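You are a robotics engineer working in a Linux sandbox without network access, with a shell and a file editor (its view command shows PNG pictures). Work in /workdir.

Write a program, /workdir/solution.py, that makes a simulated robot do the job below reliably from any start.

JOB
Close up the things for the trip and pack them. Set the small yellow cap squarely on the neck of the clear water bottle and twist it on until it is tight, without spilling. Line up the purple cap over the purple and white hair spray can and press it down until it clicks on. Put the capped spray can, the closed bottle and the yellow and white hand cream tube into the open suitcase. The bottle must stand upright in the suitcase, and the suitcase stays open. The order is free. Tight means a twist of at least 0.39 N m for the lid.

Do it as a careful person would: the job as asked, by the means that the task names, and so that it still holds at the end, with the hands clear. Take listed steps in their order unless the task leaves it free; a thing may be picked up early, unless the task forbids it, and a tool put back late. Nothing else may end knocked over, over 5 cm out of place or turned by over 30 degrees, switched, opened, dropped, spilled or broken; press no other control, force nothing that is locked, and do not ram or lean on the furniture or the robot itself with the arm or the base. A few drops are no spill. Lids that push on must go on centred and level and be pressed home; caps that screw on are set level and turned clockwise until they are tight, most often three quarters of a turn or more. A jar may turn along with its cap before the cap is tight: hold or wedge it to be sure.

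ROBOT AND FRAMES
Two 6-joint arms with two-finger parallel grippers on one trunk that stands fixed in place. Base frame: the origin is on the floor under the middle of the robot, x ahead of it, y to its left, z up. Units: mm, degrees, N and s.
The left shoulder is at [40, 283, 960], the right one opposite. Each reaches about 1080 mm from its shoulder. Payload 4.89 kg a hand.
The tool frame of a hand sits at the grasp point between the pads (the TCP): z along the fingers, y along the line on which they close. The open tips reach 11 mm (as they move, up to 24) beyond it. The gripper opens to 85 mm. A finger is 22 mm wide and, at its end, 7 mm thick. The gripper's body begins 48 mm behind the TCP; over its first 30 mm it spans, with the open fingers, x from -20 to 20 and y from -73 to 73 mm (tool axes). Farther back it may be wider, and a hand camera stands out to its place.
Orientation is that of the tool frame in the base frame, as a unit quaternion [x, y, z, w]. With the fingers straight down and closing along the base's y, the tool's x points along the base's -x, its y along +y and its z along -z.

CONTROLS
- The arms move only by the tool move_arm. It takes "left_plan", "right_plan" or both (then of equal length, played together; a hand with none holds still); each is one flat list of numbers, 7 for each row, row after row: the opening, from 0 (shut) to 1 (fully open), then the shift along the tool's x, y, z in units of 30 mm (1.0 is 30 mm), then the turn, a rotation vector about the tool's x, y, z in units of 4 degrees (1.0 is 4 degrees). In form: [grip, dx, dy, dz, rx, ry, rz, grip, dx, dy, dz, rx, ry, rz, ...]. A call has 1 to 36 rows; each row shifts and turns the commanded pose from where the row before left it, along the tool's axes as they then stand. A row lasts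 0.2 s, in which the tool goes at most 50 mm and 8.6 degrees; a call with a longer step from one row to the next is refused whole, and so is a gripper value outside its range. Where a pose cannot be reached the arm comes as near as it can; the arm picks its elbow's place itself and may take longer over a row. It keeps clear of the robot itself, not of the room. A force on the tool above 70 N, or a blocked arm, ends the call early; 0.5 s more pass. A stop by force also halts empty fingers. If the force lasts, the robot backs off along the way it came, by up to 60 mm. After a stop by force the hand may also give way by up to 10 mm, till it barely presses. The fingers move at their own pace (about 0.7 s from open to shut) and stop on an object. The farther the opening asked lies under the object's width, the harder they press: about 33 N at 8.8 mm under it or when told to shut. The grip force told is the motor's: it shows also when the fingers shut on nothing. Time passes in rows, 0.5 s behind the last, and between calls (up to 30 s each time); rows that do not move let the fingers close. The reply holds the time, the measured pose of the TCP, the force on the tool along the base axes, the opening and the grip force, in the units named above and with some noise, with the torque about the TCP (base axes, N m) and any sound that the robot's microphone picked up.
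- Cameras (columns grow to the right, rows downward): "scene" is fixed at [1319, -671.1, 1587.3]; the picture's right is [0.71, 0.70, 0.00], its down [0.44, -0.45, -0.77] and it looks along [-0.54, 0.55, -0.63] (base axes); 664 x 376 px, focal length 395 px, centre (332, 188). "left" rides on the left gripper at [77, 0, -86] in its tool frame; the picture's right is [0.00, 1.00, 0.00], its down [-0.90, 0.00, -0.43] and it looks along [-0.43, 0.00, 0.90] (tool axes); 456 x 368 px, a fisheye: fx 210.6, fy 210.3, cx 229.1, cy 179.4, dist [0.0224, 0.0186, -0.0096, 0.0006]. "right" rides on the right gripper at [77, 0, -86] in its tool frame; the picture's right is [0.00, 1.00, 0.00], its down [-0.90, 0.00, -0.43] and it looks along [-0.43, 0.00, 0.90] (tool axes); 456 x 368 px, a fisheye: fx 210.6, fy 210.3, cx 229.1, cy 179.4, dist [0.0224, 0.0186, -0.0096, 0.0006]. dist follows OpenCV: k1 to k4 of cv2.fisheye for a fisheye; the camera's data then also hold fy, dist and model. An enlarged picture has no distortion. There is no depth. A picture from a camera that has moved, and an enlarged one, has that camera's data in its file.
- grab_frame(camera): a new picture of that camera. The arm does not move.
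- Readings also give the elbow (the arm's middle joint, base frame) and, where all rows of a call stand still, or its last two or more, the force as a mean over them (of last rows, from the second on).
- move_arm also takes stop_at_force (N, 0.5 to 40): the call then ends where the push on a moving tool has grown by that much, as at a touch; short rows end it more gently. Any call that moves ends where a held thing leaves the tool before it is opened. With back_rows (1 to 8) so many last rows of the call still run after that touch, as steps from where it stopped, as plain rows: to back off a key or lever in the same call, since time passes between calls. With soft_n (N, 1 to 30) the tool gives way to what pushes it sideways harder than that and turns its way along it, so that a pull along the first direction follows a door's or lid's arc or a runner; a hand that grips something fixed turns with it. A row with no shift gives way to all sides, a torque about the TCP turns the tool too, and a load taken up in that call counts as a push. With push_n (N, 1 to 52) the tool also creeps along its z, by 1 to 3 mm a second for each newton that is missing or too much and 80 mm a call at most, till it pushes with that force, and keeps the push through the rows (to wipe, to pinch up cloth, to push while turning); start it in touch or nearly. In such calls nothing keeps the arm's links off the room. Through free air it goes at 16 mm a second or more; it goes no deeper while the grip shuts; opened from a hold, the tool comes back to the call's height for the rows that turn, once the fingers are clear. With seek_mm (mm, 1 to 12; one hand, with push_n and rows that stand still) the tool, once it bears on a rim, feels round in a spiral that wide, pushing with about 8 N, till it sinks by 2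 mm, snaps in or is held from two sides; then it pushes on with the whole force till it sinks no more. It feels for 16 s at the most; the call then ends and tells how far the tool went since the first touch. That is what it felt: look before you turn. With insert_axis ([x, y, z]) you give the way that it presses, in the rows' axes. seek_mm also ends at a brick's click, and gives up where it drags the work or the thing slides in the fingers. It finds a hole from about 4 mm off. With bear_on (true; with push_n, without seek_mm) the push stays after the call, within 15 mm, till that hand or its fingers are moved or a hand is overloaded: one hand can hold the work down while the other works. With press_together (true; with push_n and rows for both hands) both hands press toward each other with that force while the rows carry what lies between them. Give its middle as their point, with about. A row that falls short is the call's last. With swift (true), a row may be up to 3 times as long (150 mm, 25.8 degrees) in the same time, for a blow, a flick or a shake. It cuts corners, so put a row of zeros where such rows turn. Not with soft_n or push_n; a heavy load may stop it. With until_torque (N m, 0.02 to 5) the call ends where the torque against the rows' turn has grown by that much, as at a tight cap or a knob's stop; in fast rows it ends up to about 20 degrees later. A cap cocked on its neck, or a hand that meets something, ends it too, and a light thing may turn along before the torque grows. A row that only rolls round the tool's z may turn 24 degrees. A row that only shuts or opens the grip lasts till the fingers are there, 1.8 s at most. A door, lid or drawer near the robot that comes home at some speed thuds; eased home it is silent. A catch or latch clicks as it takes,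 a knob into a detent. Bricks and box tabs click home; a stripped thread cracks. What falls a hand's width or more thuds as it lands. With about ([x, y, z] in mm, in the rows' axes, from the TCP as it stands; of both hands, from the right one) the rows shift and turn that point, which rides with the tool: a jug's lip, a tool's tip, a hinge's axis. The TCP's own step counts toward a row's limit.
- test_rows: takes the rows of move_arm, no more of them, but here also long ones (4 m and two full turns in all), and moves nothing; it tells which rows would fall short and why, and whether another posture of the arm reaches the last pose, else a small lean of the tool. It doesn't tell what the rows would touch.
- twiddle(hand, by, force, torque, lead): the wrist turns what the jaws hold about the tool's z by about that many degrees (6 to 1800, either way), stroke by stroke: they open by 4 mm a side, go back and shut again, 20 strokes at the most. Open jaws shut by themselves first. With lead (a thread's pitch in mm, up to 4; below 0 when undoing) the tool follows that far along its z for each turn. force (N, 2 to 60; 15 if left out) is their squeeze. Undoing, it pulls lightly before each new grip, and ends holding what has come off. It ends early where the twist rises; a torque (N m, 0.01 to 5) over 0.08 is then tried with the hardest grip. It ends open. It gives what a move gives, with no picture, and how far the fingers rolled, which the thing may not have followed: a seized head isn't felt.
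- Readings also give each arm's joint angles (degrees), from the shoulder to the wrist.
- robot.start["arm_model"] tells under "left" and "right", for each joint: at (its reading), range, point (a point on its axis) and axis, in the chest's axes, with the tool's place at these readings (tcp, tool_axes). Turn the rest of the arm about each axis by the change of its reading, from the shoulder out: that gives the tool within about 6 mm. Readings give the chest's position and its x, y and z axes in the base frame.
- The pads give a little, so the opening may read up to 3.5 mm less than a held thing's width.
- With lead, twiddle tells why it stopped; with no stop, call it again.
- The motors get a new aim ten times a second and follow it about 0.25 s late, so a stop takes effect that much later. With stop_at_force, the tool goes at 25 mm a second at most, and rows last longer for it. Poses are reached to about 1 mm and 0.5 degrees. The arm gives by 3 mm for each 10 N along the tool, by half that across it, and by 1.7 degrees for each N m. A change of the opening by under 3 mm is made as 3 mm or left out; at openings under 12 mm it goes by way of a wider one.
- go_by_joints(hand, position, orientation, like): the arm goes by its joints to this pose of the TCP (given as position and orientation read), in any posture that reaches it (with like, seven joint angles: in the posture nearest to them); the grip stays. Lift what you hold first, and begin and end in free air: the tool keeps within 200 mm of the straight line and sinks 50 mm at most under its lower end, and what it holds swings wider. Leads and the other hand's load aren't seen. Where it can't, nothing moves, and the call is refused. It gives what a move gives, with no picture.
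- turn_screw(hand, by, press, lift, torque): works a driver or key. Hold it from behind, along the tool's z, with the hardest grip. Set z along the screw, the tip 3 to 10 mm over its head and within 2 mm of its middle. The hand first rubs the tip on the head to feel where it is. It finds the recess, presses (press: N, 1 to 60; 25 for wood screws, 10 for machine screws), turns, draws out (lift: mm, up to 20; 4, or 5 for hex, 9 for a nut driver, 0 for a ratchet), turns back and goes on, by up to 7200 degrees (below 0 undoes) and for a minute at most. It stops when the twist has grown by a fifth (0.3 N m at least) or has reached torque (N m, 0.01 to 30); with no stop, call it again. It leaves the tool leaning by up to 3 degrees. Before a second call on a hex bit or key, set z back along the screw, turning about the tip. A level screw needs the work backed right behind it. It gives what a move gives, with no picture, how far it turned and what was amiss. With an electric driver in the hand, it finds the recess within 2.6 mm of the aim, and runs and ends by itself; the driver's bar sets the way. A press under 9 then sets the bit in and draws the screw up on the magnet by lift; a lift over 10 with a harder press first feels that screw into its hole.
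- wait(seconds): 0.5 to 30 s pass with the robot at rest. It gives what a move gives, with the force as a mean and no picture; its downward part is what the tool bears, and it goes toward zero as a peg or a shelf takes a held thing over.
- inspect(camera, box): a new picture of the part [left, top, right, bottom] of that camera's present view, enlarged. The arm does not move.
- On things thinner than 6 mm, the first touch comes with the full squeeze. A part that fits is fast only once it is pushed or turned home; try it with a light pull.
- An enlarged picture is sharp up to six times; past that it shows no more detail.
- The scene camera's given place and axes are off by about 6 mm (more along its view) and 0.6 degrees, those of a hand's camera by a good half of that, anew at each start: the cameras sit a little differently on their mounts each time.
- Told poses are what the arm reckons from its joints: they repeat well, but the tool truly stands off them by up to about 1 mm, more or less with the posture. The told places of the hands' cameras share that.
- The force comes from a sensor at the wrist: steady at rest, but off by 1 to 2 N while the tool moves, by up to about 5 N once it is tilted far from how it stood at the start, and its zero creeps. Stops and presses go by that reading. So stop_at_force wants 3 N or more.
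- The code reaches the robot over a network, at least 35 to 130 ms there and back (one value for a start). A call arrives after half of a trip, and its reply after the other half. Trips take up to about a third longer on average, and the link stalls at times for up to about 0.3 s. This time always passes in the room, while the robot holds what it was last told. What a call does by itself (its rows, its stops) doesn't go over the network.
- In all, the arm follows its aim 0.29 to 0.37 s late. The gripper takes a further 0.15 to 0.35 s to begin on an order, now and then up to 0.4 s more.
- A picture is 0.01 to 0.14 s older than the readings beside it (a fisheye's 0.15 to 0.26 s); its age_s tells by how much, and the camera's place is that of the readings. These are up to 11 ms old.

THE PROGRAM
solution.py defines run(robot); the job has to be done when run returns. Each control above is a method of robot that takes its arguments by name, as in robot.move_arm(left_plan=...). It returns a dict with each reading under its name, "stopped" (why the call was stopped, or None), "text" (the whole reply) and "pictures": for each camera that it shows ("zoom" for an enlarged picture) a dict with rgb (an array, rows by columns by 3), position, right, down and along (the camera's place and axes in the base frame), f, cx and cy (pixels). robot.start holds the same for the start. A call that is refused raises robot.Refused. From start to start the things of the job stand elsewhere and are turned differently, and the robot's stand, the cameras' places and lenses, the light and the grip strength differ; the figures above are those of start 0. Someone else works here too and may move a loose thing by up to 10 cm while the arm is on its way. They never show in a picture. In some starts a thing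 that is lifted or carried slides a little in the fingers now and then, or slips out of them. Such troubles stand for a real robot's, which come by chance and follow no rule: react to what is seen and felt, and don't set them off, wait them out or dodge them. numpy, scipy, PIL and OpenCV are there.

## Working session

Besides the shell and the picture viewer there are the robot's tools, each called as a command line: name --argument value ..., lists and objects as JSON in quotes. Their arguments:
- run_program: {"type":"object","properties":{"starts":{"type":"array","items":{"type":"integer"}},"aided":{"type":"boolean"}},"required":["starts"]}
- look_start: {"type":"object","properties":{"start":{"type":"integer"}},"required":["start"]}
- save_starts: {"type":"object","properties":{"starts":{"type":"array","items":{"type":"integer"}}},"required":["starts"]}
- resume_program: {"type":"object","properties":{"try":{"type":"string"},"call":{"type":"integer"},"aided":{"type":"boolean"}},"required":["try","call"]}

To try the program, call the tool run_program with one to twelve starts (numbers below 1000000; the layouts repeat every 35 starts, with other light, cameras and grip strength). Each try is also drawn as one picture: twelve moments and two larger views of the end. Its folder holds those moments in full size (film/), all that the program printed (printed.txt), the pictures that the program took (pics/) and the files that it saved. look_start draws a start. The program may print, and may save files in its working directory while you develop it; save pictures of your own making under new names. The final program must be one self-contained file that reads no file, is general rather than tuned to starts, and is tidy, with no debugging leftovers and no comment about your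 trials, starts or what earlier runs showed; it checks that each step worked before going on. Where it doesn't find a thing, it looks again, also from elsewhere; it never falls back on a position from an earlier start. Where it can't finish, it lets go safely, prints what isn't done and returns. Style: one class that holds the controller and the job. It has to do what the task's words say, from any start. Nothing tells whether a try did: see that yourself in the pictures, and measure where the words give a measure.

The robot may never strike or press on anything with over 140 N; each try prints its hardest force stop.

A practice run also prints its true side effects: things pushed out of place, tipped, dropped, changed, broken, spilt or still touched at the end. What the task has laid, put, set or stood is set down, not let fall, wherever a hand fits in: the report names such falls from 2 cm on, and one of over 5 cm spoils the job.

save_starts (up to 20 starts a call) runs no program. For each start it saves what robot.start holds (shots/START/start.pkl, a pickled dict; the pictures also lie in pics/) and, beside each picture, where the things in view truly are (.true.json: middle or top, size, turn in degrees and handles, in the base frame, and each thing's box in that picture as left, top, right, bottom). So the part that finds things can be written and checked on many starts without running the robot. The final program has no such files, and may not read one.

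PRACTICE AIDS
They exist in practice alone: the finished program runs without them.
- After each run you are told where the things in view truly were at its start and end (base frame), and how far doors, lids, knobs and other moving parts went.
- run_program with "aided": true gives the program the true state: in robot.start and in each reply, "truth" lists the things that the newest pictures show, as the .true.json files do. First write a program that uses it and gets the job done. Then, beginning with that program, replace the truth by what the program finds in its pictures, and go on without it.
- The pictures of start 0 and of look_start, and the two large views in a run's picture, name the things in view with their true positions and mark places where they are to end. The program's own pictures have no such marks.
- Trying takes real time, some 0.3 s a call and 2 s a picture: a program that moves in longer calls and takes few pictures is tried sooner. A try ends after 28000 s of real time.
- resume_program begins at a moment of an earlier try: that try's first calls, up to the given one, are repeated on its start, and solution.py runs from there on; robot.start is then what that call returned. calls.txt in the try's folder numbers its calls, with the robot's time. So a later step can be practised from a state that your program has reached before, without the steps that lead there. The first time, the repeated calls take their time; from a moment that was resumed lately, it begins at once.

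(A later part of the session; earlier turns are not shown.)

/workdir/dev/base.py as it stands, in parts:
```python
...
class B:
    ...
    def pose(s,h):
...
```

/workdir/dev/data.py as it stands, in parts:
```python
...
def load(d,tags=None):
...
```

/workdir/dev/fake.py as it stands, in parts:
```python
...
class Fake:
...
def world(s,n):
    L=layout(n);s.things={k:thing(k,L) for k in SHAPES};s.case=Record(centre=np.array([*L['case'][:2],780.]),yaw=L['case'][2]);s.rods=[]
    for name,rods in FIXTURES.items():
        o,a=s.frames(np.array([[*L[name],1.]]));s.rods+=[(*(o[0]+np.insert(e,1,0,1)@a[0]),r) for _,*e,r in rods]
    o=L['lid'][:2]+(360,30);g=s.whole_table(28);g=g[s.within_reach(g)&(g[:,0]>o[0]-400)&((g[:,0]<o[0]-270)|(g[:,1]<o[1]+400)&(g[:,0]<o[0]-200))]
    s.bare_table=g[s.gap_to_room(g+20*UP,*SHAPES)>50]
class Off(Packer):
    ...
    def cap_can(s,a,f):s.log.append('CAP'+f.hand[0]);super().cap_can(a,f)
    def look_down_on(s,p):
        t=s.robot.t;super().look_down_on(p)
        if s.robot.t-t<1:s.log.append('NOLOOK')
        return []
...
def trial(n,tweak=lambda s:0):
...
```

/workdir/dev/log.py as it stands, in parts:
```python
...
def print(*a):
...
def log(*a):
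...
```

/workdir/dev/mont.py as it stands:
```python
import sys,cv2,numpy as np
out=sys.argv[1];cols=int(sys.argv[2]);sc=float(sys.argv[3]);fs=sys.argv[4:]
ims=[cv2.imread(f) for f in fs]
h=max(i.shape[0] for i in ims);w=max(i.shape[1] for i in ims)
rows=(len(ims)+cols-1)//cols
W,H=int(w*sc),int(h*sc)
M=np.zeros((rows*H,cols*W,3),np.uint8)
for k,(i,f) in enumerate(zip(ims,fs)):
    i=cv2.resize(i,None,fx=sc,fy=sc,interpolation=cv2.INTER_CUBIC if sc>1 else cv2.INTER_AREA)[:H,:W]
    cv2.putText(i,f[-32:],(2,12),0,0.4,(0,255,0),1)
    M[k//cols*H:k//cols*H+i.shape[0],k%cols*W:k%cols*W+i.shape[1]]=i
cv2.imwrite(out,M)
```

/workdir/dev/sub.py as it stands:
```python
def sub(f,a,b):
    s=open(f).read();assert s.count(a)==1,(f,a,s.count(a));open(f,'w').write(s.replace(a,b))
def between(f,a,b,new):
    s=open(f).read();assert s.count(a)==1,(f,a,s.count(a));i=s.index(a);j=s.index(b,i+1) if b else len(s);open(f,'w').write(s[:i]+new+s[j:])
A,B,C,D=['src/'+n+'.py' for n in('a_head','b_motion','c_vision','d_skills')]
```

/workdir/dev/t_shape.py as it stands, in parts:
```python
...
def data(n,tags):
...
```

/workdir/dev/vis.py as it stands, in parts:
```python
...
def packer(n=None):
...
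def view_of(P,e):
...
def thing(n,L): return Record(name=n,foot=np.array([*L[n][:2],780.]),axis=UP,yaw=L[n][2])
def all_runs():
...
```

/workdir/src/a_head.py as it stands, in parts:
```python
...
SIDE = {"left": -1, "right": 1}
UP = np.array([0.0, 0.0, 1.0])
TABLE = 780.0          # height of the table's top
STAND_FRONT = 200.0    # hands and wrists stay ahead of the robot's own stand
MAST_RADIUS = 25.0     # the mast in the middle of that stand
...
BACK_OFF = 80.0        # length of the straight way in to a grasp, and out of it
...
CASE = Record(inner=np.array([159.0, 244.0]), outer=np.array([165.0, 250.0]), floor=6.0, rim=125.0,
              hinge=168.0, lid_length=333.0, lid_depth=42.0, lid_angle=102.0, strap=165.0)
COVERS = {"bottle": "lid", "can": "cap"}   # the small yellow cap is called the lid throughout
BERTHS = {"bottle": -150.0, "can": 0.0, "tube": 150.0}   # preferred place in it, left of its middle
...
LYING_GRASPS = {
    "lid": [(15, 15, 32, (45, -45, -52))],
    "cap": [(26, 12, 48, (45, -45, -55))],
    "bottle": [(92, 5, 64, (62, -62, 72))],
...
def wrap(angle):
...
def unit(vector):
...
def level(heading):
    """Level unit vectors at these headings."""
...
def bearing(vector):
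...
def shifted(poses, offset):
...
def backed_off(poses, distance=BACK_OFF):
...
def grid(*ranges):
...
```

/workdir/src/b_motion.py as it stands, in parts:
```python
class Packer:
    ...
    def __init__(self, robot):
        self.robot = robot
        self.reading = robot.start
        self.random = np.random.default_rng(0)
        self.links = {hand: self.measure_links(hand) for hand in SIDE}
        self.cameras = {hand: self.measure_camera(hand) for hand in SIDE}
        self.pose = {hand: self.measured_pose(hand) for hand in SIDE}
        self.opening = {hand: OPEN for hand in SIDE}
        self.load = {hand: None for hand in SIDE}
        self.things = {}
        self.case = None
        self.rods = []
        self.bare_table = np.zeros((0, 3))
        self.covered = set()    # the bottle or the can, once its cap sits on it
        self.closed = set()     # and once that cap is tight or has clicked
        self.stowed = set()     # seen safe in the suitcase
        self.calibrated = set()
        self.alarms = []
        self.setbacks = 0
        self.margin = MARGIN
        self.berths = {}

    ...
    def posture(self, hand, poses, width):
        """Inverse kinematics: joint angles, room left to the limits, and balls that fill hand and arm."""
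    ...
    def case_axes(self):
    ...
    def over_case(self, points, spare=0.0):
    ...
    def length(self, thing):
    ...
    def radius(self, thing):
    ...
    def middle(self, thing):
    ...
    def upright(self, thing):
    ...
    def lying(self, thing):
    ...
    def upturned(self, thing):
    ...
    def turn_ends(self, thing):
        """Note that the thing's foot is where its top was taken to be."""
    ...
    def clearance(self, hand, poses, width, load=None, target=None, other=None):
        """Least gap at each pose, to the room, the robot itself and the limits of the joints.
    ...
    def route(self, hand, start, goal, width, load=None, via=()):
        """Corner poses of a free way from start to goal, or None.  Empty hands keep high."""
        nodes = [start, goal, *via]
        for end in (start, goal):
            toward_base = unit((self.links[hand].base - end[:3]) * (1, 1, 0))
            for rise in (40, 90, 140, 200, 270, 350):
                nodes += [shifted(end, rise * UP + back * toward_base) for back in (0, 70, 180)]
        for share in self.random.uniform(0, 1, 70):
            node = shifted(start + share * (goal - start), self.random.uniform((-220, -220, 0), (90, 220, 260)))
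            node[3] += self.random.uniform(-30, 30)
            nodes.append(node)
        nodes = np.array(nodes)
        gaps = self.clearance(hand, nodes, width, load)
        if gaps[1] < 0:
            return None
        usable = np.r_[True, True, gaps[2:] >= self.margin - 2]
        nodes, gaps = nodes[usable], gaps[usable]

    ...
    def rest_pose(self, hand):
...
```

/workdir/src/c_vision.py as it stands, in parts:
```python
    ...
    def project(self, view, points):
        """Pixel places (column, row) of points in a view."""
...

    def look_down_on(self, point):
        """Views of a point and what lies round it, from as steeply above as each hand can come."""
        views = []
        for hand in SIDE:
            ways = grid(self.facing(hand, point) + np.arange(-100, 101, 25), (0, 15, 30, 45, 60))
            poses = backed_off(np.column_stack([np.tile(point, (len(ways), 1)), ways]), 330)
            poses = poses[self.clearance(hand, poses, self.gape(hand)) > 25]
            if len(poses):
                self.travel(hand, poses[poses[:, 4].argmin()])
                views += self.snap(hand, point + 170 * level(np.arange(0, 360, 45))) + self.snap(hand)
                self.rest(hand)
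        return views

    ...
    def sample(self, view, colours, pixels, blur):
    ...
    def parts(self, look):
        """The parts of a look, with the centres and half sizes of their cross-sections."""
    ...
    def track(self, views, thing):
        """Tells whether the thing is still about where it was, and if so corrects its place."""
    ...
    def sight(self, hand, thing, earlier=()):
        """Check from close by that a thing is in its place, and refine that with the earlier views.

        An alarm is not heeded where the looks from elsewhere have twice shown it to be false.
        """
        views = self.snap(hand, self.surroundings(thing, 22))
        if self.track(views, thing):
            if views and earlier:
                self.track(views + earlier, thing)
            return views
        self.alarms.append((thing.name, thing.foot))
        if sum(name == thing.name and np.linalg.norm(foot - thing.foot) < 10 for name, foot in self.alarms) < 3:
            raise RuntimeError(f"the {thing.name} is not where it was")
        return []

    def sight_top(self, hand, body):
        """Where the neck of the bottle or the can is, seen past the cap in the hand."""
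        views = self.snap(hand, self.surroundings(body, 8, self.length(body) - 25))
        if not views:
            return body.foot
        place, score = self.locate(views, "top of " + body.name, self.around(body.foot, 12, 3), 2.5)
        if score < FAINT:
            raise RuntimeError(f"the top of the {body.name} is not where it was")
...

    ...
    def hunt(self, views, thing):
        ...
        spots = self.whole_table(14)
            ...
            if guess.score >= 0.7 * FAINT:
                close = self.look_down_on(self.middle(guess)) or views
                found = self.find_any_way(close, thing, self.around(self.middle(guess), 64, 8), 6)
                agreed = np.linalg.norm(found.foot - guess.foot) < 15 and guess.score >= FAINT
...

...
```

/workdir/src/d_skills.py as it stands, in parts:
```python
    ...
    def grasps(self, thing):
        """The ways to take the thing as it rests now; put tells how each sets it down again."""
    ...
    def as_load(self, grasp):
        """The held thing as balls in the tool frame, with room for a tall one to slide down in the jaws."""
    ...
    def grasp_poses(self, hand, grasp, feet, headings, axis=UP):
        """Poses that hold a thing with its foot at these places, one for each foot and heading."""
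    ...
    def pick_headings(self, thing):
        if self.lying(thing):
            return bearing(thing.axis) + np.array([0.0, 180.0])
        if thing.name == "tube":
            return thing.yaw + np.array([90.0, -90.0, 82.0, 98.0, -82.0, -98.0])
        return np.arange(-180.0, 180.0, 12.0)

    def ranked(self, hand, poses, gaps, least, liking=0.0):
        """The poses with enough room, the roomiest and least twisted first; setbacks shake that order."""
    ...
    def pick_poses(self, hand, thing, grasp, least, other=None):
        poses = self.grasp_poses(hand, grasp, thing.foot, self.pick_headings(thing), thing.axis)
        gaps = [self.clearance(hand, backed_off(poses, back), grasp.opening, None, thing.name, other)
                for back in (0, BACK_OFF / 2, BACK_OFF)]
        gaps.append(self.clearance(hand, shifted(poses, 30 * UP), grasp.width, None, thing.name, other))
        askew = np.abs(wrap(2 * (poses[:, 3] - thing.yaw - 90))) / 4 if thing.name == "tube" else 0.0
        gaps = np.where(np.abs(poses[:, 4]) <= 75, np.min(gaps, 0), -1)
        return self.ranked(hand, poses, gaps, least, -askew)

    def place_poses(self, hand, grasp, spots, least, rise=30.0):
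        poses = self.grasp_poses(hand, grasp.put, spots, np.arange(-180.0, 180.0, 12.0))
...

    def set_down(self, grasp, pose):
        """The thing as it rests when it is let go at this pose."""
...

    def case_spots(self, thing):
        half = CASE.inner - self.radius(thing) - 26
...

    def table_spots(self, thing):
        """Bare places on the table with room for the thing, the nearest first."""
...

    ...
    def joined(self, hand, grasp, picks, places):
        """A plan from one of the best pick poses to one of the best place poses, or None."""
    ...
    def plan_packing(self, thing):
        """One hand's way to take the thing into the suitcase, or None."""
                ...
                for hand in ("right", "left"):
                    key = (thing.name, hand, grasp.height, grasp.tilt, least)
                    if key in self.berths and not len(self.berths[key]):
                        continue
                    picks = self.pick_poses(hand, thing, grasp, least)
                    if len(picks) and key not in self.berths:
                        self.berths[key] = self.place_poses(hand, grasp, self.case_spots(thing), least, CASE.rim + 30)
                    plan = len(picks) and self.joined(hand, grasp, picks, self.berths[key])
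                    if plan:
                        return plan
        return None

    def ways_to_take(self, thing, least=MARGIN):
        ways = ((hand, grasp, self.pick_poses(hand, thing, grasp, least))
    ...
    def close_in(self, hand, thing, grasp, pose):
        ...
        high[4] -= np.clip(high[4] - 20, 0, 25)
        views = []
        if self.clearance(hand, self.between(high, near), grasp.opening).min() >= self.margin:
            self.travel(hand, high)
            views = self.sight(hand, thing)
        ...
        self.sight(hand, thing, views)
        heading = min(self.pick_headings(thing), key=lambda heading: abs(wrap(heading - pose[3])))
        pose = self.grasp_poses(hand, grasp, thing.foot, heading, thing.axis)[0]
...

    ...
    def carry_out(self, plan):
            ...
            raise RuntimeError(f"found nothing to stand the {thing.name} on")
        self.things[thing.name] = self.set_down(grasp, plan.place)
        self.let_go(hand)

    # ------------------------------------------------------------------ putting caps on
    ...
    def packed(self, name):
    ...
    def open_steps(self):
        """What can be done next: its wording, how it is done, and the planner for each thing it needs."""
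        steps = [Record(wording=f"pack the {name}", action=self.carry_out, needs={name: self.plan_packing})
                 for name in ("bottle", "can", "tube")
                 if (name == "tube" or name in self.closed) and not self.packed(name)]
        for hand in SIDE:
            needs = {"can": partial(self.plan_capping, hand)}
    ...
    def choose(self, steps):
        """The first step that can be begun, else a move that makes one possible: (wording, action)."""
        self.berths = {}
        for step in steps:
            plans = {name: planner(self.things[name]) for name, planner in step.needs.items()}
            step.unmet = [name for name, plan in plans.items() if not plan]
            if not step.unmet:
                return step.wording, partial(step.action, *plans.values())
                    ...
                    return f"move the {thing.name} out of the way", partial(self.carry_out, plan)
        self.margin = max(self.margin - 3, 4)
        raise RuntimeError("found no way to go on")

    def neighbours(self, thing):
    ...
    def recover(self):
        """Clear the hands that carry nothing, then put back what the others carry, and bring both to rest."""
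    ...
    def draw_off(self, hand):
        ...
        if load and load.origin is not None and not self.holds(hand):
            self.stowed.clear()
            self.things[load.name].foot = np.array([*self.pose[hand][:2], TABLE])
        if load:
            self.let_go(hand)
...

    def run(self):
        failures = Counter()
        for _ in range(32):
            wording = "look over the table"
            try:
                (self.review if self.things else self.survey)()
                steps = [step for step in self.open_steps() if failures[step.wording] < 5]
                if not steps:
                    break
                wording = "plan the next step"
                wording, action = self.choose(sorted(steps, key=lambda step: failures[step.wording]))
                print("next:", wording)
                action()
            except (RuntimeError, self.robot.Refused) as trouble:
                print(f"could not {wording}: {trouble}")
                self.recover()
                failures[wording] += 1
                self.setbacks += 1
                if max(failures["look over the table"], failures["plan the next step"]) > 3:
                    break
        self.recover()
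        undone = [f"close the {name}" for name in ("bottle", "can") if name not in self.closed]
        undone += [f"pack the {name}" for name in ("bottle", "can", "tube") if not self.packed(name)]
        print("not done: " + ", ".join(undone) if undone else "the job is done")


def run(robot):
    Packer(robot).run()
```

View /workdir/view/a.png

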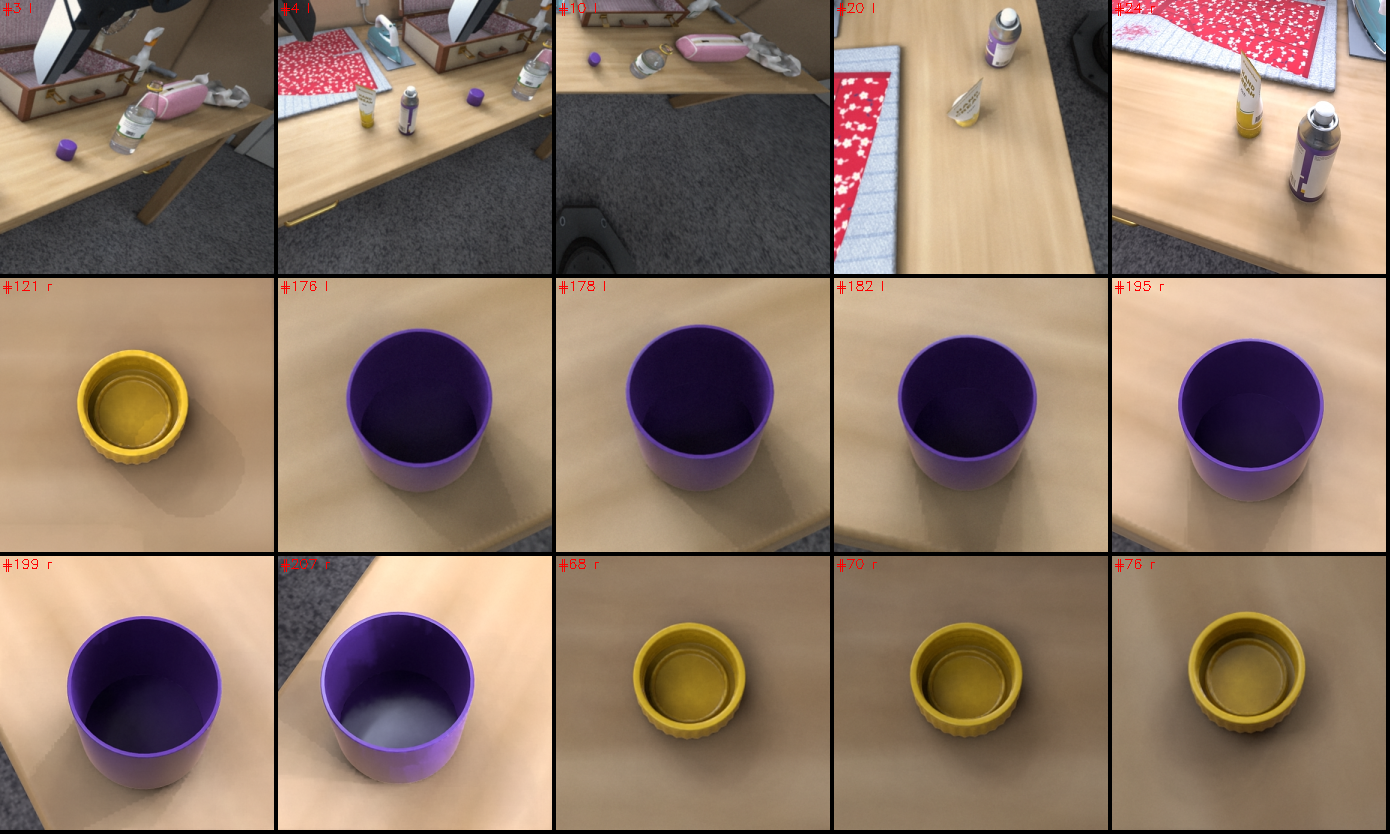

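```bash
cd /workdir && cat > /tmp/e.py <<'EOF'
import sys; sys.path.insert(0,'dev')
from sub import *
sub(C,'''    def sight_top(self, hand, body):''','''    def hollowness(self, view, cover):
        """How much brighter the rim of a cap is than what lies just inside it."""
        radii = self.radius(cover) * np.linspace(0.6, 1.02, 22)
        top = self.middle(cover) + self.length(cover) / 2 * UP
        points = top + radii[:, None] * level(np.arange(0, 360, 10))[:, None]
        pixels = np.float32(self.project(view, points))
        light = cv2.remap(view.light, pixels, None, cv2.INTER_LINEAR)
        own = self.sample(view, self.parts(cover.name)[0].colours, pixels, 0.5) > 0.6
        return np.median((light * own)[:, 11:].max(1) / light[:, :14].min(1))

    def sight_top(self, hand, body):''')
EOF
python3 /tmp/e.py; cat > dev/t_hollow.py <<'EOF'
from vis import *
import copy
res={}
for d in [d for d in all_runs() if int(d[5:8])>=22][int(sys.argv[1])::2]:
    D=pickle.load(open(d+'/data.pkl','rb'));P=packer();out=[]
    for e in D:
        if 'model' in e['pic'] or 'things' not in e or e['width']<50: continue
        for name in('lid','cap'):
            t=e['things'].get(name)
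            if t is None or P.lying(t):continue
            w=P.middle(t)-e['position'];al=np.array(e['pic']['along'])
            if np.linalg.norm(w)>300 or np.linalg.norm(np.cross(w,al))>15 or e['pic']['f']<800:continue
            e['pic']['rgb']=cv2.imdecode(e['pic']['rgb'],1);v=view_of(P,e)
            if not v:break
            P.things=e['things'];P.case=e['case'];P.covered=e['covered']
            if P.track([v],t): out.append(f"{name[0]}{e['n']}:{P.hollowness(v,t):.2f}")
            break
    print(d[5:],' '.join(out),flush=True)
EOF
(python3 dev/t_hollow.py 0 > /tmp/h0 & python3 dev/t_hollow.py 1 > /tmp/h1; wait); cat /tmp/h0 /tmp/h1 | sort | cut -c1-620
```

```text
Traceback (most recent call last):
  File "/workdir/dev/t_hollow.py", line 7, in <module>
    if 'model' in e['pic'] or 'things' not in e or e['width']<50: continue
                                                   ~^^^^^^^^^
KeyError: 'width'
Traceback (most recent call last):
  File "/workdir/dev/t_hollow.py", line 7, in <module>
    if 'model' in e['pic'] or 'things' not in e or e['width']<50: continue
                                                   ~^^^^^^^^^
KeyError: 'width'
```

```bash
cd /workdir && sed -i "s/e\['width'\]<50/e.get('width',85)<50/" dev/t_hollow.py; (python3 dev/t_hollow.py 0 > /tmp/h0 & python3 dev/t_hollow.py 1 > /tmp/h1; wait); cat /tmp/h0 /tmp/h1 | sort | cut -c1-620
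```

```text
022_start10 c20:1.09 c22:1.11 c25:1.08 c27:1.09 l116:1.07
022_start11 c20:1.10 c22:1.11 c25:1.09 c27:1.09 c60:1.07 l118:1.11
022_start12 c20:1.05 c22:1.12 c25:1.10 c27:1.10 c69:1.10 l168:1.12 l187:1.08
022_start13 c20:1.07 c22:1.11 c25:1.08 c27:1.11 c51:1.06 l137:1.03 l156:1.08
022_start5 l25:1.05 l27:1.08 c79:1.06 l136:1.08
022_start7 c20:1.07 c22:1.11 c25:1.09 c27:1.12 c60:1.06 l118:1.09
022_start8 c33:1.09 l174:1.07
022_start9 c28:1.05 c30:1.12 c33:1.08 c35:1.09 l142:1.03 l161:1.07
023_start12 c20:1.07 c22:1.11 c25:1.10 c27:1.08 c61:1.08 l119:1.12 l138:1.08
023_start13 c20:1.08 c22:1.11 c25:1.09 c27:1.11 c60:1.07 l118:1.06 l137:1.10
023_start47 c20:1.05 c22:1.10 c25:1.10 c27:1.08 c60:1.06 c82:1.07 c104:1.06 c126:1.10 c148:1.09 l226:1.07 l253:1.07 l280:1.07
023_start48 c20:1.08 c22:1.11 c25:1.07 c27:1.08 c60:1.06 l119:1.12
024_start224 c20:1.07 c22:1.11 l25:1.08 l27:1.12 c61:1.08 l138:1.08
024_start225 c20:1.10 c22:1.12 l25:1.06 l27:1.10 c60:1.07 l118:1.07 l152:1.80 l192:1.80 l233:1.78 l274:1.78
024_start226 c20:1.09 c22:1.10 l25:1.08 l27:1.11 c60:1.06 l137:1.08
024_start227 l25:1.06 l27:1.08 c61:1.02 c80:1.10 l139:1.08
024_start228 c20:1.07 c22:1.10 c25:1.06 c27:1.09 c60:1.06 l138:1.07
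024_start229 c20:1.08 c22:1.10 c25:1.05 c27:1.08 c79:1.07 l123:1.07 c191:1.06
024_start230 c20:1.01 c22:1.05 c25:1.08 c27:1.06 l137:1.07
024_start231 c20:1.08 c22:1.11 c25:1.09 c27:1.11 c61:1.06 l119:1.04 l136:1.03 l155:1.08
024_start232 c20:1.07 c22:1.11 c25:1.08 c27:1.08 c60:1.05 l118:1.06
024_start233 c20:1.00 c22:1.06 c25:1.10 c27:1.09 c60:1.06 l118:1.07 l155:1.07
024_start234 c20:1.08 c22:1.10 c25:1.08 c27:1.11 l59:1.07 c147:1.06
024_start235 c28:1.01 c30:1.05 c33:1.06 c35:1.10 c41:1.06 l572:1.07 l591:1.08
025_start1 c54:1.12 c56:1.08 c59:1.06 c61:1.07 l67:0.45 l123:1.96 l127:1.91 l131:1.90 l135:2.42 c141:1.07 c178:3.33 c182:3.26 c186:1.90 c190:3.52 c195:3.10 c199:3.14 c203:2.74 c207:2.91 c213:2.68 c251:1.03 l349:1.09
025_start2 l31:1.17 l33:1.05
025_start7 c20:1.07 c22:1.12 c25:1.09 c27:1.12 l33:0.89 l70:1.95 l74:2.18 l78:2.21 l82:1.71 c88:1.09
```

```bash
cd /workdir && cat > /tmp/e.py <<'EOF'
import sys; sys.path.insert(0,'dev')
from sub import *
sub(C,'''                self.track(views + earlier, thing)
            return views
''','''                self.track(views + earlier, thing)
            if views and thing.name in COVERS.values() and not self.lying(thing):
                self.check_side(views[0], thing)
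            return views
''')
between(C,'    def hollowness(self','    def sight_top','''    def check_side(self, view, cover):
        """Check which side of a cap is up: the open one shows a bright rim round a darker inside."""
        radii = self.radius(cover) * np.linspace(0.6, 1.02, 22)
        top = self.middle(cover) + self.length(cover) / 2 * UP
        pixels = np.float32(self.project(view, top + radii[:, None] * level(np.arange(0, 360, 10))[:, None]))
        light = cv2.remap(view.light, pixels, None, cv2.INTER_LINEAR)
        own = self.sample(view, self.parts(cover.name)[0].colours, pixels, 0.5) > 0.6
        hollow = np.median((light * own)[:, 11:].max(1) / light[:, :14].min(1)) > 1.4
        if unit(view.position - top)[2] > 0.75 and hollow != self.upturned(cover):
            self.turn_ends(cover)
            raise RuntimeError(f"the {cover.name} lies the other way up")

''')
between(C,'    def look_down_on(self','        views = []\n        for hand in SIDE:\n            ways','''    def look_down_on(self, point, tilt=0.0):
        """Views of a point and what lies round it, from as near to this tilt as each hand can come."""
''')
sub(C,'poses[poses[:, 4].argmin()]','poses[np.abs(poses[:, 4] - tilt).argmin()]')
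sub(C,'''                close = self.look_down_on(self.middle(guess)) or views
''','''                close = self.look_down_on(self.middle(guess), 0 if self.over_case(guess.foot) else 30) or views
''')
sub(D,'''        if self.lying(thing):
            return bearing(thing.axis) + np.array([0.0, 180.0])
        if thing.name == "tube":
            return thing.yaw + np.array([90.0, -90.0, 82.0, 98.0, -82.0, -98.0])
        return np.arange(-180.0, 180.0, 12.0)
''','''        """Headings at which the jaws fit the thing, and how far each is askew."""
        if thing.name != "tube" and not self.lying(thing):
            return np.arange(-180.0, 180.0, 12.0), 0.0
        square, askew = grid((0, 180), (0, 8, -8)).T
        return thing.yaw + 90.0 * self.upright(thing) + square + askew, np.abs(askew)
''')
sub(D,'''        poses = self.grasp_poses(hand, grasp, thing.foot, self.pick_headings(thing), thing.axis)
''','''        headings, askew = self.pick_headings(thing)
        poses = self.grasp_poses(hand, grasp, thing.foot, headings, thing.axis)
''')
sub(D,'''        askew = np.abs(wrap(2 * (poses[:, 3] - thing.yaw - 90))) / 4 if thing.name == "tube" else 0.0
''','')
sub(D,'least, -askew)','least, -askew / 2)')
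sub(D,'min(self.pick_headings(thing), key','min(self.pick_headings(thing)[0], key')
sub(A,'''    "lid": [(15, 15, 32, (45, -45, -52))],
    "cap": [(26, 12, 48, (45, -45, -55))],''','''    "lid": [(15, 15, 32, (45, -45, -52, 38))],
    "cap": [(26, 12, 48, (45, -45, -55, 35))],''')
sub(A,'''        self.calibrated = set()
''','''        self.dropped = set()    # slipped out of the jaws, and not set down since
        self.calibrated = set()
''')
sub(D,'''        self.things[thing.name] = self.set_down(grasp, plan.place)
''','''        self.things[thing.name] = self.set_down(grasp, plan.place)
        self.dropped.discard(thing.name)
''')
sub(D,'''            self.stowed.clear()
''','''            self.stowed.clear()
            self.dropped.add(load.name)
''')
sub(D,'''        steps = [Record(wording=f"pack the {name}", action=self.carry_out, needs={name: self.plan_packing})
                 for name in ("bottle", "can", "tube")
                 if (name == "tube" or name in self.closed) and not self.packed(name)]
''','''        self.berths = {}
        steps = [Record(wording=f"pack the {name}", action=self.carry_out, needs={name: self.plan_packing})
                 for name in BERTHS if (name == "tube" or name in self.closed)
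                 and (not self.packed(name) or name in self.dropped and self.plan_packing(self.things[name]))]
''')
sub(D,'''        self.berths = {}
        for step in steps:
            plans =''','''        for step in steps:
            plans =''')
sub(D,'''        self.margin = max(self.margin - 3, 4)
        raise RuntimeError("found no way to go on")
''','''        raise RuntimeError("found no way to go on")
''')
between(D,'    def run(self):','def run(robot)','''    def run(self):
        failures, begun = Counter(), Counter()
        for _ in range(36):
            wording = "look over the table"
            try:
                (self.review if self.things else self.survey)()
                steps = [step for step in self.open_steps() if failures[step.wording] < 6]
                if not steps:
                    break
                wording = "plan the next step"
                wording, action = self.choose(sorted(steps, key=lambda step: failures[step.wording]))
                print("next:", wording)
                begun[wording] += 1
                action()
            except (RuntimeError, self.robot.Refused) as trouble:
                print(f"could not {wording}: {trouble}")
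                self.recover()
                failures[wording] += 1
                self.setbacks += 1
                if max(failures["look over the table"], failures["plan the next step"]) > 3:
                    break
            if wording == "plan the next step" or begun[wording] - failures[wording] > 2:
                self.margin = max(self.margin - 3, 4)   # room is scarce: make do with less
        self.recover()
        undone = [f"close the {name}" for name in COVERS if name not in self.closed]
        undone += [f"pack the {name}" for name in BERTHS if not self.packed(name)]
        print("not done: " + ", ".join(undone) if undone else "the job is done")


''')
EOF
python3 /tmp/e.py; grep -n "berths" src/*.py; sed -i 's/def look_down_on(s,p):/def look_down_on(s,p,tilt=0):/' dev/fake.py; cat dev/t_l4.py; python3 dev/mont.py view/a.png 3 1 shots/4/pics/000_scene.png shots/4/pics/000_left.png shots/4/pics/000_right.png
```

```text
src/b_motion.py:24:        self.berths = {}
src/d_skills.py:120:                    if key in self.berths and not len(self.berths[key]):
src/d_skills.py:123:                    if len(picks) and key not in self.berths:
src/d_skills.py:124:                        self.berths[key] = self.place_poses(hand, grasp, self.case_spots(thing), least, CASE.rim + 30)
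src/d_skills.py:125:                    plan = len(picks) and self.joined(hand, grasp, picks, self.berths[key])
src/d_skills.py:435:        self.berths = {}
from fake import *
p=Off(Fake(4));world(p,4)
print({k:np.round(v,0) for k,v in layout(4).items()});print(len(p.bare_table),p.bare_table.min(0),p.bare_table.max(0))
for h in SIDE:p.pose[h]=p.rest_pose(h);print(h,p.clearance(h,p.pose[h],85),p.clearance(h,p.lookout(h),85))
p.covered={'bottle','can'}
for n in('bottle','can','tube'):
    t=p.things[n]
    for g in p.grasps(t):
        for h in SIDE:
            r=[len(p.place_poses(h,g,p.case_spots(t),l,CASE.rim+30)) for l in(16,10,4)]
            q=p.place_poses(h,g,p.case_spots(t),4,CASE.rim+30)
            print(n,g.height,g.tilt,h,'place',r,'pick',len(p.pick_poses(h,t,g,10)),np.round(q[0]) if len(q) else '')
p.covered=set()
for h in SIDE:
    print(h,'fetch',[bool(p.plan_fetch(h,p.things[c])) for c in('lid','cap')],'capping',bool(p.plan_capping(h,p.things['can'])))
    for n in('lid','cap','bottle','can'):print('  ',n,[(g.tilt,len(p.pick_poses(h,p.things[n],g,10))) for g in p.grasps(p.things[n])])
print('screw',p.plan_screwing(p.things['bottle']))Traceback (most recent call last):
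  File "/tmp/e.py", line 52, in <module>
    sub(A,'''        self.calibrated = set()
    ~~~^^^^^^^^^^^^^^^^^^^^^^^^^^^^^^^^^^^^^
    ''','''        self.dropped = set()    # slipped out of the jaws, and not set down since
    ^^^^^^^^^^^^^^^^^^^^^^^^^^^^^^^^^^^^^^^^^^^^^^^^^^^^^^^^^^^^^^^^^^^^^^^^^^^^^^^^^^^^^^^^
            self.calibrated = set()
            ^^^^^^^^^^^^^^^^^^^^^^^
    ''')
    ^^^^
  File "/workdir/dev/sub.py", line 2, in sub
    s=open(f).read();assert s.count(a)==1,(f,a,s.count(a));open(f,'w').write(s.replace(a,b))
                            ^^^^^^^^^^^^^
AssertionError: ('src/a_head.py', '        self.calibrated = set()\n', 0)
```

View /workdir/view/a.png

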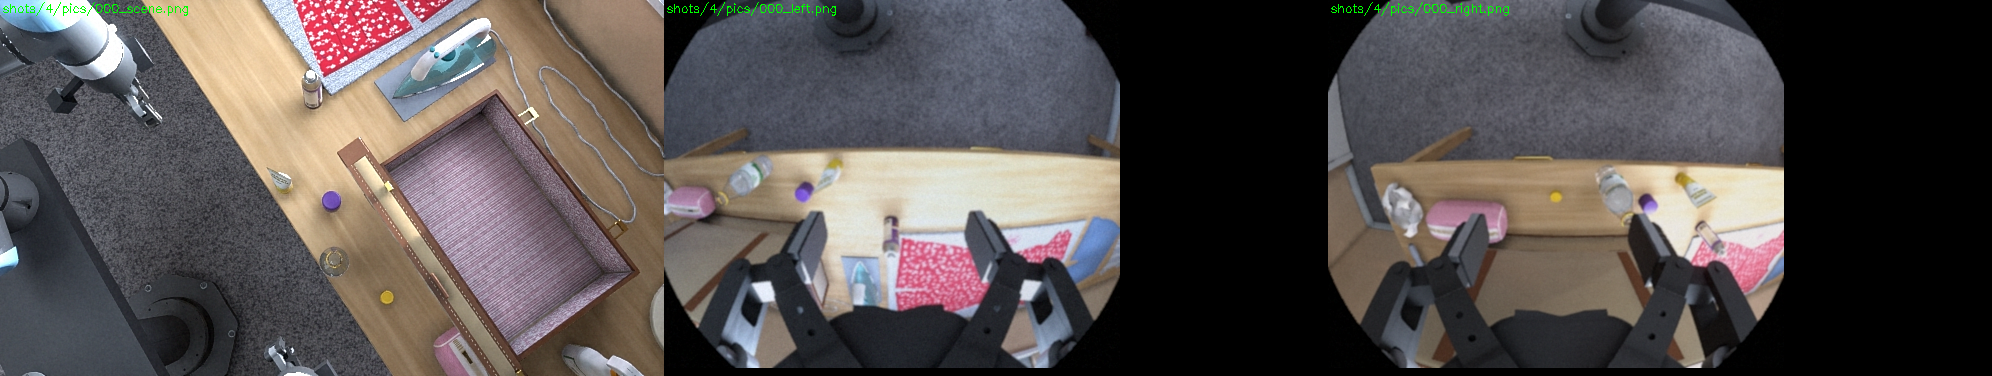

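```bash
cd /workdir && python3 - <<'EOF'
s=open('/tmp/e.py').read()
i=s.index("sub(A,'''        self.calibrated = set()")
open('/tmp/e2.py','w').write("import sys; sys.path.insert(0,'dev')\nfrom sub import *\n"+s[i:].replace("sub(A,'''        self.calibrated","sub(B,'''        self.calibrated"))
EOF
python3 /tmp/e2.py
python3 dev/t_l4.py | cut -c1-200; grep -n "^import\|^from\|^def \|^class " src/a_head.py; tail -5 src/a_head.py; head -8 src/b_motion.py
```

```text
{'case': array([ 995., -280.,  179.]), 'lid': array([ 690., -280.,    0.]), 'cap': array([710., -20.,   0.]), 'iron': array([1130.,  115.,    0.]), 'wash bag': array([ 750., -530.,   90.]), 'mister': 
153 [ 676. -396.  780.] [844. 556. 780.]
left [28.25221532] [101.41472851]
right [28.3004773] [101.39829462]
bottle 208 50 left place [0, 1, 3] pick 12 [ 919.  -87. 1000.  -60.   50.]
bottle 208 50 right place [0, 3, 5] pick 15 [ 914. -471. 1000.   72.   50.]
bottle 208 40 left place [0, 0, 0] pick 11 
bottle 208 40 right place [0, 0, 0] pick 17 
bottle 208 60 left place [0, 2, 6] pick 10 [944. -86. 998. -60.  60.]
bottle 208 60 right place [3, 10, 12] pick 11 [ 937. -472.  998.   60.   60.]
bottle 208 -50 left place [0, 1, 3] pick 10 [ 919.  -87. 1000.  120.  -50.]
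bottle 208 -50 right place [0, 3, 5] pick 14 [ 914. -471. 1000. -108.  -50.]
bottle 208 25 left place [0, 0, 0] pick 13 
bottle 208 25 right place [0, 0, 0] pick 17 
bottle 208 0 left place [0, 0, 0] pick 23 
bottle 208 0 right place [0, 0, 0] pick 23 
can 108 55 left place [0, 0, 0] pick 12 
can 108 55 right place [0, 1, 2] pick 0 [ 910. -442.  900.   84.   55.]
can 108 62 left place [0, 0, 2] pick 12 [ 915. -115.  899.  -84.   62.]
can 108 62 right place [0, 0, 2] pick 0 [ 910. -443.  899.   84.   62.]
can 143 50 left place [0, 2, 4] pick 14 [940. -78. 935. -60.  50.]
can 143 50 right place [1, 1, 6] pick 5 [ 933. -480.  935.   60.   50.]
can 143 40 left place [0, 0, 0] pick 15 
can 143 40 right place [0, 0, 2] pick 2 [ 935. -479.  937.   72.   40.]
can 143 60 left place [1, 4, 6] pick 12 [941. -77. 934. -72.  60.]
can 143 60 right place [0, 2, 5] pick 1 [ 959. -480.  934.   48.   60.]
can 143 -50 left place [0, 2, 4] pick 12 [940. -78. 935. 120. -50.]
can 143 -50 right place [1, 1, 6] pick 3 [ 933. -480.  935. -120.  -50.]
can 143 25 left place [0, 0, 0] pick 19 
can 143 25 right place [0, 0, 0] pick 0 
can 143 0 left place [0, 0, 0] pick 28 
can 143 0 right place [0, 0, 0] pick 0 
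tube 104 50 left place [0, 0, 0] pick 5 
tube 104 50 right place [0, 0, 1] pick 3 [ 912. -439.  896.   84.   50.]
tube 104 40 left place [0, 0, 0] pick 6 
tube 104 40 right place [0, 0, 3] pick 3 [ 912. -476.  898.   84.   40.]
tube 104 60 left place [0, 0, 0] pick 1 
tube 104 60 right place [0, 0, 2] pick 3 [ 937. -440.  895.   72.   60.]
tube 104 -50 left place [0, 0, 0] pick 6 
tube 104 -50 right place [0, 0, 1] pick 0 [ 912. -439.  896.  -96.  -50.]
tube 104 25 left place [0, 0, 0] pick 6 
tube 104 25 right place [0, 0, 0] pick 3 
tube 104 0 left place [0, 0, 0] pick 6 
tube 104 0 right place [0, 0, 0] pick 4 
left fetch [False, False] capping True
   lid [(0, 0), (25, 0), (-25, 0)]
   cap [(0, 0), (30, 1), (-30, 1), (45, 1)]
   bottle [(62, 7), (72, 4), (55, 9)]
   can [(55, 12), (65, 11), (-55, 11)]
right fetch [False, False] capping False
   lid [(0, 0), (25, 11), (-25, 10)]
   cap [(0, 0), (30, 1), (-30, 0), (45, 0)]
   bottle [(62, 11), (72, 7), (55, 11)]
   can [(55, 0), (65, 0), (-55, 0)]
screw None
7:from collections import Counter
8:from functools import partial
9:from itertools import islice, product
10:from types import SimpleNamespace as Record
12:import cv2
13:import numpy as np
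14:from scipy.sparse.csgraph import dijkstra
15:from scipy.spatial.transform import Rotation
116:def wrap(angle):
120:def unit(vector):
124:def level(heading):
130:def bearing(vector):
134:def tool_axes(poses):
141:def shifted(poses, offset):
147:def backed_off(poses, distance=BACK_OFF):
151:def grid(*ranges):
155:def ramp(values, width):
160:def tip_reach(width):
def tip_reach(width):
    """How far the finger tips reach beyond the TCP at this opening."""
    return np.interp(width, [0, 32, 48, 60, 85], [23.5, 23.2, 21.0, 18.7, 10.5])


class Packer:
    """Controller and job.  A step that goes wrong raises RuntimeError; the job then looks again."""

    def __init__(self, robot):
        self.robot = robot
        self.reading = robot.start
        self.random = np.random.default_rng(0)
        self.links = {hand: self.measure_links(hand) for hand in SIDE}
```

```bash
cd /workdir && cat > dev/t_l4b.py <<'EOF'
from fake import *
p=Off(Fake(4));world(p,4)
for h in SIDE:p.pose[h]=p.rest_pose(h)
p.covered={'bottle','can'}
def gaps(h,g,P,op):
    load,lg=p.as_load(g),Record(name=g.name,balls=np.zeros((0,4)));rise=CASE.rim+30
    return np.array([p.clearance(h,shifted(backed_off(P,b),z*UP),o,l) for z,b,l,o in((0,0,load,op),(0,80,lg,op),(0,40,lg,op),(rise/2,0,load,g.width),(rise,0,load,g.width))])
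R=np.random.default_rng(0)
for n,hs in(('bottle',[(208,9,32,62)]),('can',[(143,10,48,78),(143,10,48,66)]),('tube',[(104,10,57,85),(104,10,57,72),(116,10,16,40)])):
  for hh,d,w,op in hs:
    for h in SIDE:
      out=[]
      for tilt in(40,50,60,70):
        g=Record(name=n,height=hh,depth=d,width=w,tilt=tilt,opening=op)
        sg=1 if h=='right' else -1
        X=np.c_[R.uniform(860,1050,500),-280-sg*R.uniform(100,215,500),sg*R.uniform(30,110,500)]
        for it in range(4):
            P=np.array([p.grasp_poses(h,g,[x[0],x[1],786],x[2])[0] for x in X]);G=gaps(h,g,P,op);m=G.min(0);b=np.argsort(-m)[:10]
            best=(m[b[0]],X[b[0]],G[:,b[0]]);X=np.r_[X[b],np.repeat(X[b],12,0)+R.normal(0,1,(120,3))*(8,8,4)/(it+1)]
        out.append(f'{tilt}:{best[0]:.0f}@{np.round(best[1]).astype(int)}')
      print(n,hh,op,h,*out,flush=True)
EOF
python3 dev/t_l4b.py
```

```text
bottle 208 62 left 40:5@[911 -76 -54] 50:14@[933 -86 -55] 60:21@[929 -94 -65] 70:20@[907 -93 -81]
bottle 208 62 right 40:10@[ 888 -474   75] 50:22@[ 906 -464   71] 60:32@[ 929 -454   69] 70:27@[ 923 -455   71]
can 143 78 left 40:10@[924 -72 -62] 50:17@[956 -80 -54] 60:24@[957 -87 -62] 70:23@[957 -91 -65]
can 143 78 right 40:15@[ 921 -480   74] 50:22@[ 923 -458   74] 60:15@[ 929 -441   71] 70:13@[ 956 -477   52]
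can 143 66 left 40:11@[939 -73 -50] 50:20@[938 -84 -63] 60:25@[942 -87 -69] 70:23@[943 -92 -71]
can 143 66 right 40:16@[ 906 -478   77] 50:24@[ 921 -461   74] 60:18@[ 939 -450   64] 70:17@[ 948 -467   58]
tube 104 85 left 40:4@[932 -88 -65] 50:8@[ 928 -107  -74] 60:-2@[905 -89 -92] 70:-10@[ 888  -77 -102]
tube 104 85 right 40:11@[ 911 -470   82] 50:12@[ 917 -438   83] 60:5@[ 921 -435   77] 70:-6@[ 953 -498   47]
tube 104 72 left 40:6@[921 -90 -69] 50:9@[ 924 -108  -75] 60:-2@[898 -88 -93] 70:-10@[ 882  -73 -103]
tube 104 72 right 40:11@[ 906 -470   84] 50:15@[ 915 -441   84] 60:6@[ 916 -437   82] 70:-7@[ 911 -437   86]
tube 116 40 left 40:13@[929 -88 -58] 50:17@[ 921 -102  -71] 60:8@[894 -99 -92] 70:-3@[ 877  -87 -100]
tube 116 40 right 40:15@[ 909 -475   81] 50:21@[ 914 -451   81] 60:17@[ 904 -438   83] 70:3@[ 894 -439   84]
```

```bash
cd /workdir && cat > /tmp/e.py <<'EOF'
import sys; sys.path.insert(0,'dev')
from sub import *
between(D,'    def place_poses(self','    def set_down','''    def setting_room(self, hand, grasp, poses, least, rise):
        """Those of the poses that leave room to come down from so high and to draw off, and that room."""
        for height in (0, rise):
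            poses = poses[self.posture(hand, shifted(poses, height * UP), grasp.width)[1] >= least]
        load, let_go = self.as_load(grasp), Record(name=grasp.name, balls=np.zeros((0, 4)))
        gaps = np.full(len(poses), np.inf)
        for height, back, held in ((0, 0, load), (0, BACK_OFF, let_go), (0, BACK_OFF / 2, let_go),
                                   (rise / 2, 0, load), (rise, 0, load)):
            if len(poses):
                there = shifted(backed_off(poses, back), height * UP)
                gaps = np.minimum(gaps, self.clearance(hand, there, grasp.width if height else grasp.opening, held))
                poses, gaps = poses[gaps >= least], gaps[gaps >= least]
        return poses, gaps

    def place_poses(self, hand, grasp, spots, least):
        """Poses that set a held thing down on one of these spots of the table, the best first."""
        poses = self.grasp_poses(hand, grasp.put, spots, ALL_ROUND)
        return self.ranked(hand, *self.setting_room(hand, grasp, poses, least, 30), least)

    def berth_poses(self, hand, thing, grasp, least):
        """Poses that stand it in the suitcase, the best first; the roomiest of a coarse grid are refined."""
        key = (thing.name, hand, grasp.height, grasp.tilt)
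        if key not in self.berths:
            half = CASE.inner - self.radius(thing) - 26
            spots = grid(np.linspace(-half[0], half[0], 9), np.linspace(-half[1], half[1], 11), [CASE.floor])
            poses = self.grasp_poses(hand, grasp, self.case.centre + spots @ self.case_axes(), ALL_ROUND)
            poses, gaps = self.setting_room(hand, grasp, poses, 0, CASE.rim + 30)
            for step in (10, 5):
                steps = grid(*[(-step, 0, step)] * 2, [0], (-0.4 * step, 0, 0.4 * step), [0])
                finer = (poses[np.argsort(-gaps)[:6], None] + steps).reshape(-1, 5)
                finer, more = self.setting_room(hand, grasp, finer, 0, CASE.rim + 30)
                poses, gaps = np.r_[poses, finer], np.r_[gaps, more]
            self.berths[key] = poses, gaps
        poses, gaps = self.berths[key]
        return self.ranked(hand, poses, gaps, least, -0.1 * np.abs(poses[:, 1] - self.case.centre[1] - BERTHS[thing.name]))

''')
between(D,'    def case_spots(self','    def table_spots','')
between(D,'''                    key = (thing.name, hand, grasp.height, grasp.tilt, least)''','''                    if plan:
                        return plan
        return None

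    def ways_to_take''','''                    picks = self.pick_poses(hand, thing, grasp, least)
                    plan = len(picks) and self.joined(hand, grasp, picks, self.berth_poses(hand, thing, grasp, least))
''')
sub(D,'return np.arange(-180.0, 180.0, 12.0), 0.0','return ALL_ROUND, 0.0')
sub(A,'''UP = np.array([0.0, 0.0, 1.0])
''','''UP = np.array([0.0, 0.0, 1.0])
ALL_ROUND = np.arange(-180.0, 180.0, 12.0)   # the headings that are tried
''')
sub('dev/fake.py','g[:,0]>o[0]-400','g[:,0]>o[0]-405')
EOF
python3 /tmp/e.py; timeout 560 python3 dev/fake.py 1 4 | cut -c1-1200
```

```text
1 cpu4 sim199 tube:l104/50 h-50>-26@964,-94 | CAPl | can:r108/55 h36>70@998,-248 | lid:r12/25 h72>24@697,-315 | SCREW320 | bottle:r208/50 h12>-0@1043,-399
```

```bash
cd /workdir && cat > dev/t_prof.py <<'EOF'
from fake import *
import fake
o1,o2,o3=Off.plan_shift,Off.carry_out,Off.route
T=[0,0,0]
def ps(s,t,w):
    a=time.time();T[:]=0,0,0;r=o1(s,t,w);builtins.print('  shift',t.name,bool(r),f'{time.time()-a:.0f}s routes {T[0]} failed {T[1]} {T[2]:.0f}s margin',s.margin,flush=True);return r
def co(s,p):
    o2(s,p);builtins.print(s.log[-1],flush=True)
def ro(s,*a,**k):
    t=time.time();r=o3(s,*a,**k);T[0]+=1;T[1]+=r is None;T[2]+=time.time()-t;return r
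Off.plan_shift,Off.carry_out,Off.route=ps,co,ro
trial(int(sys.argv[1]))
EOF
timeout 500 python3 dev/t_prof.py 4 | cut -c1-900
```

```text
  shift cap True 0s routes 1 failed 0 0s margin 10.0
cap:l30/30 h12>-0@642,-32
can:l143/50 h0>-58@945,-73
```

```bash
cd /workdir && cat >> dev/t_prof.py <<'EOF'
EOF
sed -i 's/^trial(int(sys.argv\[1\]))/import signal,traceback\ndef h(*a):\n    builtins.print(T,[(f.name,f.lineno) for f in traceback.extract_stack()[3:-1]],flush=True)\nsignal.signal(signal.SIGALRM,h);signal.setitimer(signal.ITIMER_REAL,30,30)\ntrial(int(sys.argv[1]))/' dev/t_prof.py; timeout 130 python3 dev/t_prof.py 4 | cut -c1-500
```

```text
  shift cap True 0s routes 1 failed 0 0s margin 10.0
cap:l30/30 h12>-0@642,-32
[10, 1, 1.3771395683288574] [('choose', 1495), ('plan_packing', 1182), ('joined', 1171), ('ro', 10), ('route', 430), ('clearance', 372), ('gap_to_room', 349), ('gap_to_case', 327), ('box', 318), ('_amax', 43)]
can:l143/50 h0>-58@945,-73
[14, 14, 14.984923601150513] [('choose', 1503), ('ps', 6), ('plan_shift', 1206), ('supposing', 1162), ('<lambda>', 1504), ('<genexpr>', 1504), ('plan_packing', 1182), ('joined', 1171), ('ro', 10), ('route', 430), ('clearance', 364), ('norm', 2829)]
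[42, 42, 45.72481608390808] [('choose', 1503), ('ps', 6), ('plan_shift', 1206), ('supposing', 1162), ('<lambda>', 1504), ('<genexpr>', 1504), ('plan_packing', 1182), ('joined', 1171), ('ro', 10), ('route', 430), ('clearance', 358), ('posture', 249), ('_clip_dispatcher', 2236)]
[69, 68, 74.11556100845337] [('choose', 1503), ('ps', 6), ('plan_shift', 1206), ('supposing', 1162), ('<lambda>', 1504), ('<genexpr>', 1504), ('plan_packing', 1182), ('joined', 1171), ('ro', 10), ('route', 430), ('clearance', 375), ('posture', 264)]
```

```bash
cd /workdir && cat > dev/t_r4.py <<'EOF'
from fake import *
p=Off(Fake(4));world(p,4)
for h in SIDE:p.pose[h]=p.rest_pose(h)
p.covered={'bottle','can'};del p.things['lid'],p.things['cap']
for n in('tube','bottle','can'):
    t=p.things[n]
    for g in p.grasps(t):
        for h in SIDE:
            B=p.berth_poses(h,t,g,10);K=p.pick_poses(h,t,g,10)
            if len(B) and len(K):
                a=time.time();W=[p.route(h,shifted(K[0],30*UP),shifted(b,30*UP),g.width,p.as_load(g)) for b in B[[0,0,len(B)//2]]]
                w=next((w for w in W if w is not None),None)
                builtins.print(n,g.height,g.tilt,h,len(B),np.round(B[0]).astype(int),[w is not None for w in W],f'{time.time()-a:.1f}s',np.round(w).astype(int).tolist() if w is not None and g.tilt==50 else '',flush=True)
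EOF
cat > /tmp/e.py <<'EOF'
import sys; sys.path.insert(0,'dev')
from sub import *
sub(B,'''                nodes += [shifted(end, rise * UP + back * toward_base) for back in (0, 70, 180)]
''','''                nodes += [shifted(end, rise * UP + back * toward_base) for back in (0, 70, 180)]
            for rise, back, near in grid((140, 200), (90, 170), (0, 130, 280)):
                nodes.append(shifted(end, rise * UP - back * level(end[3]) - (near, 0, 0)))
''')
EOF
python3 /tmp/e.py; timeout 400 python3 dev/t_r4.py | cut -c1-260
```

```text
tube 104 50 right 23 [ 917 -444  896   84   50] [False, False, False] 4.1s 
tube 104 40 right 3 [ 912 -476  898   82   40] [False, False, False] 4.4s 
bottle 208 50 left 73 [ 924  -82 1000  -58   50] [False, False, False] 3.3s 
bottle 208 50 right 213 [ 904 -471 1000   72   50] [False, False, False] 3.3s 
bottle 208 60 left 222 [929 -86 998 -64  60] [True, False, False] 3.2s 
bottle 208 60 right 285 [ 929 -462  998   68   60] [False, False, False] 3.2s 
bottle 208 -50 left 73 [ 910  -81 1000  114  -50] [True, False, False] 3.4s 
bottle 208 -50 right 213 [ 904 -471 1000 -108  -50] [False, False, False] 3.6s 
can 143 50 left 154 [940 -73 935 -62  50] [True, True, True] 2.6s [[860, 77, 1105, -62, 50], [879, -39, 1165, -62, 50], [940, -73, 1055, -62, 50], [940, -73, 965, -62, 50]]
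can 143 50 right 214 [ 923 -465  935   74   50] [False, False, False] 4.7s 
can 143 40 right 89 [ 913 -484  937   76   40] [False, False, False] 5.1s 
can 143 60 left 241 [952 -83 934 -62  60] [True, True, True] 1.5s 
can 143 60 right 97 [ 920 -447  934   74   60] [False, False, False] 5.2s 
can 143 -50 left 153 [940 -73 935 118 -50] [True, True, True] 1.6s 
can 143 -50 right 213 [ 923 -465  935 -106  -50] [False, False, False] 3.8s 
```

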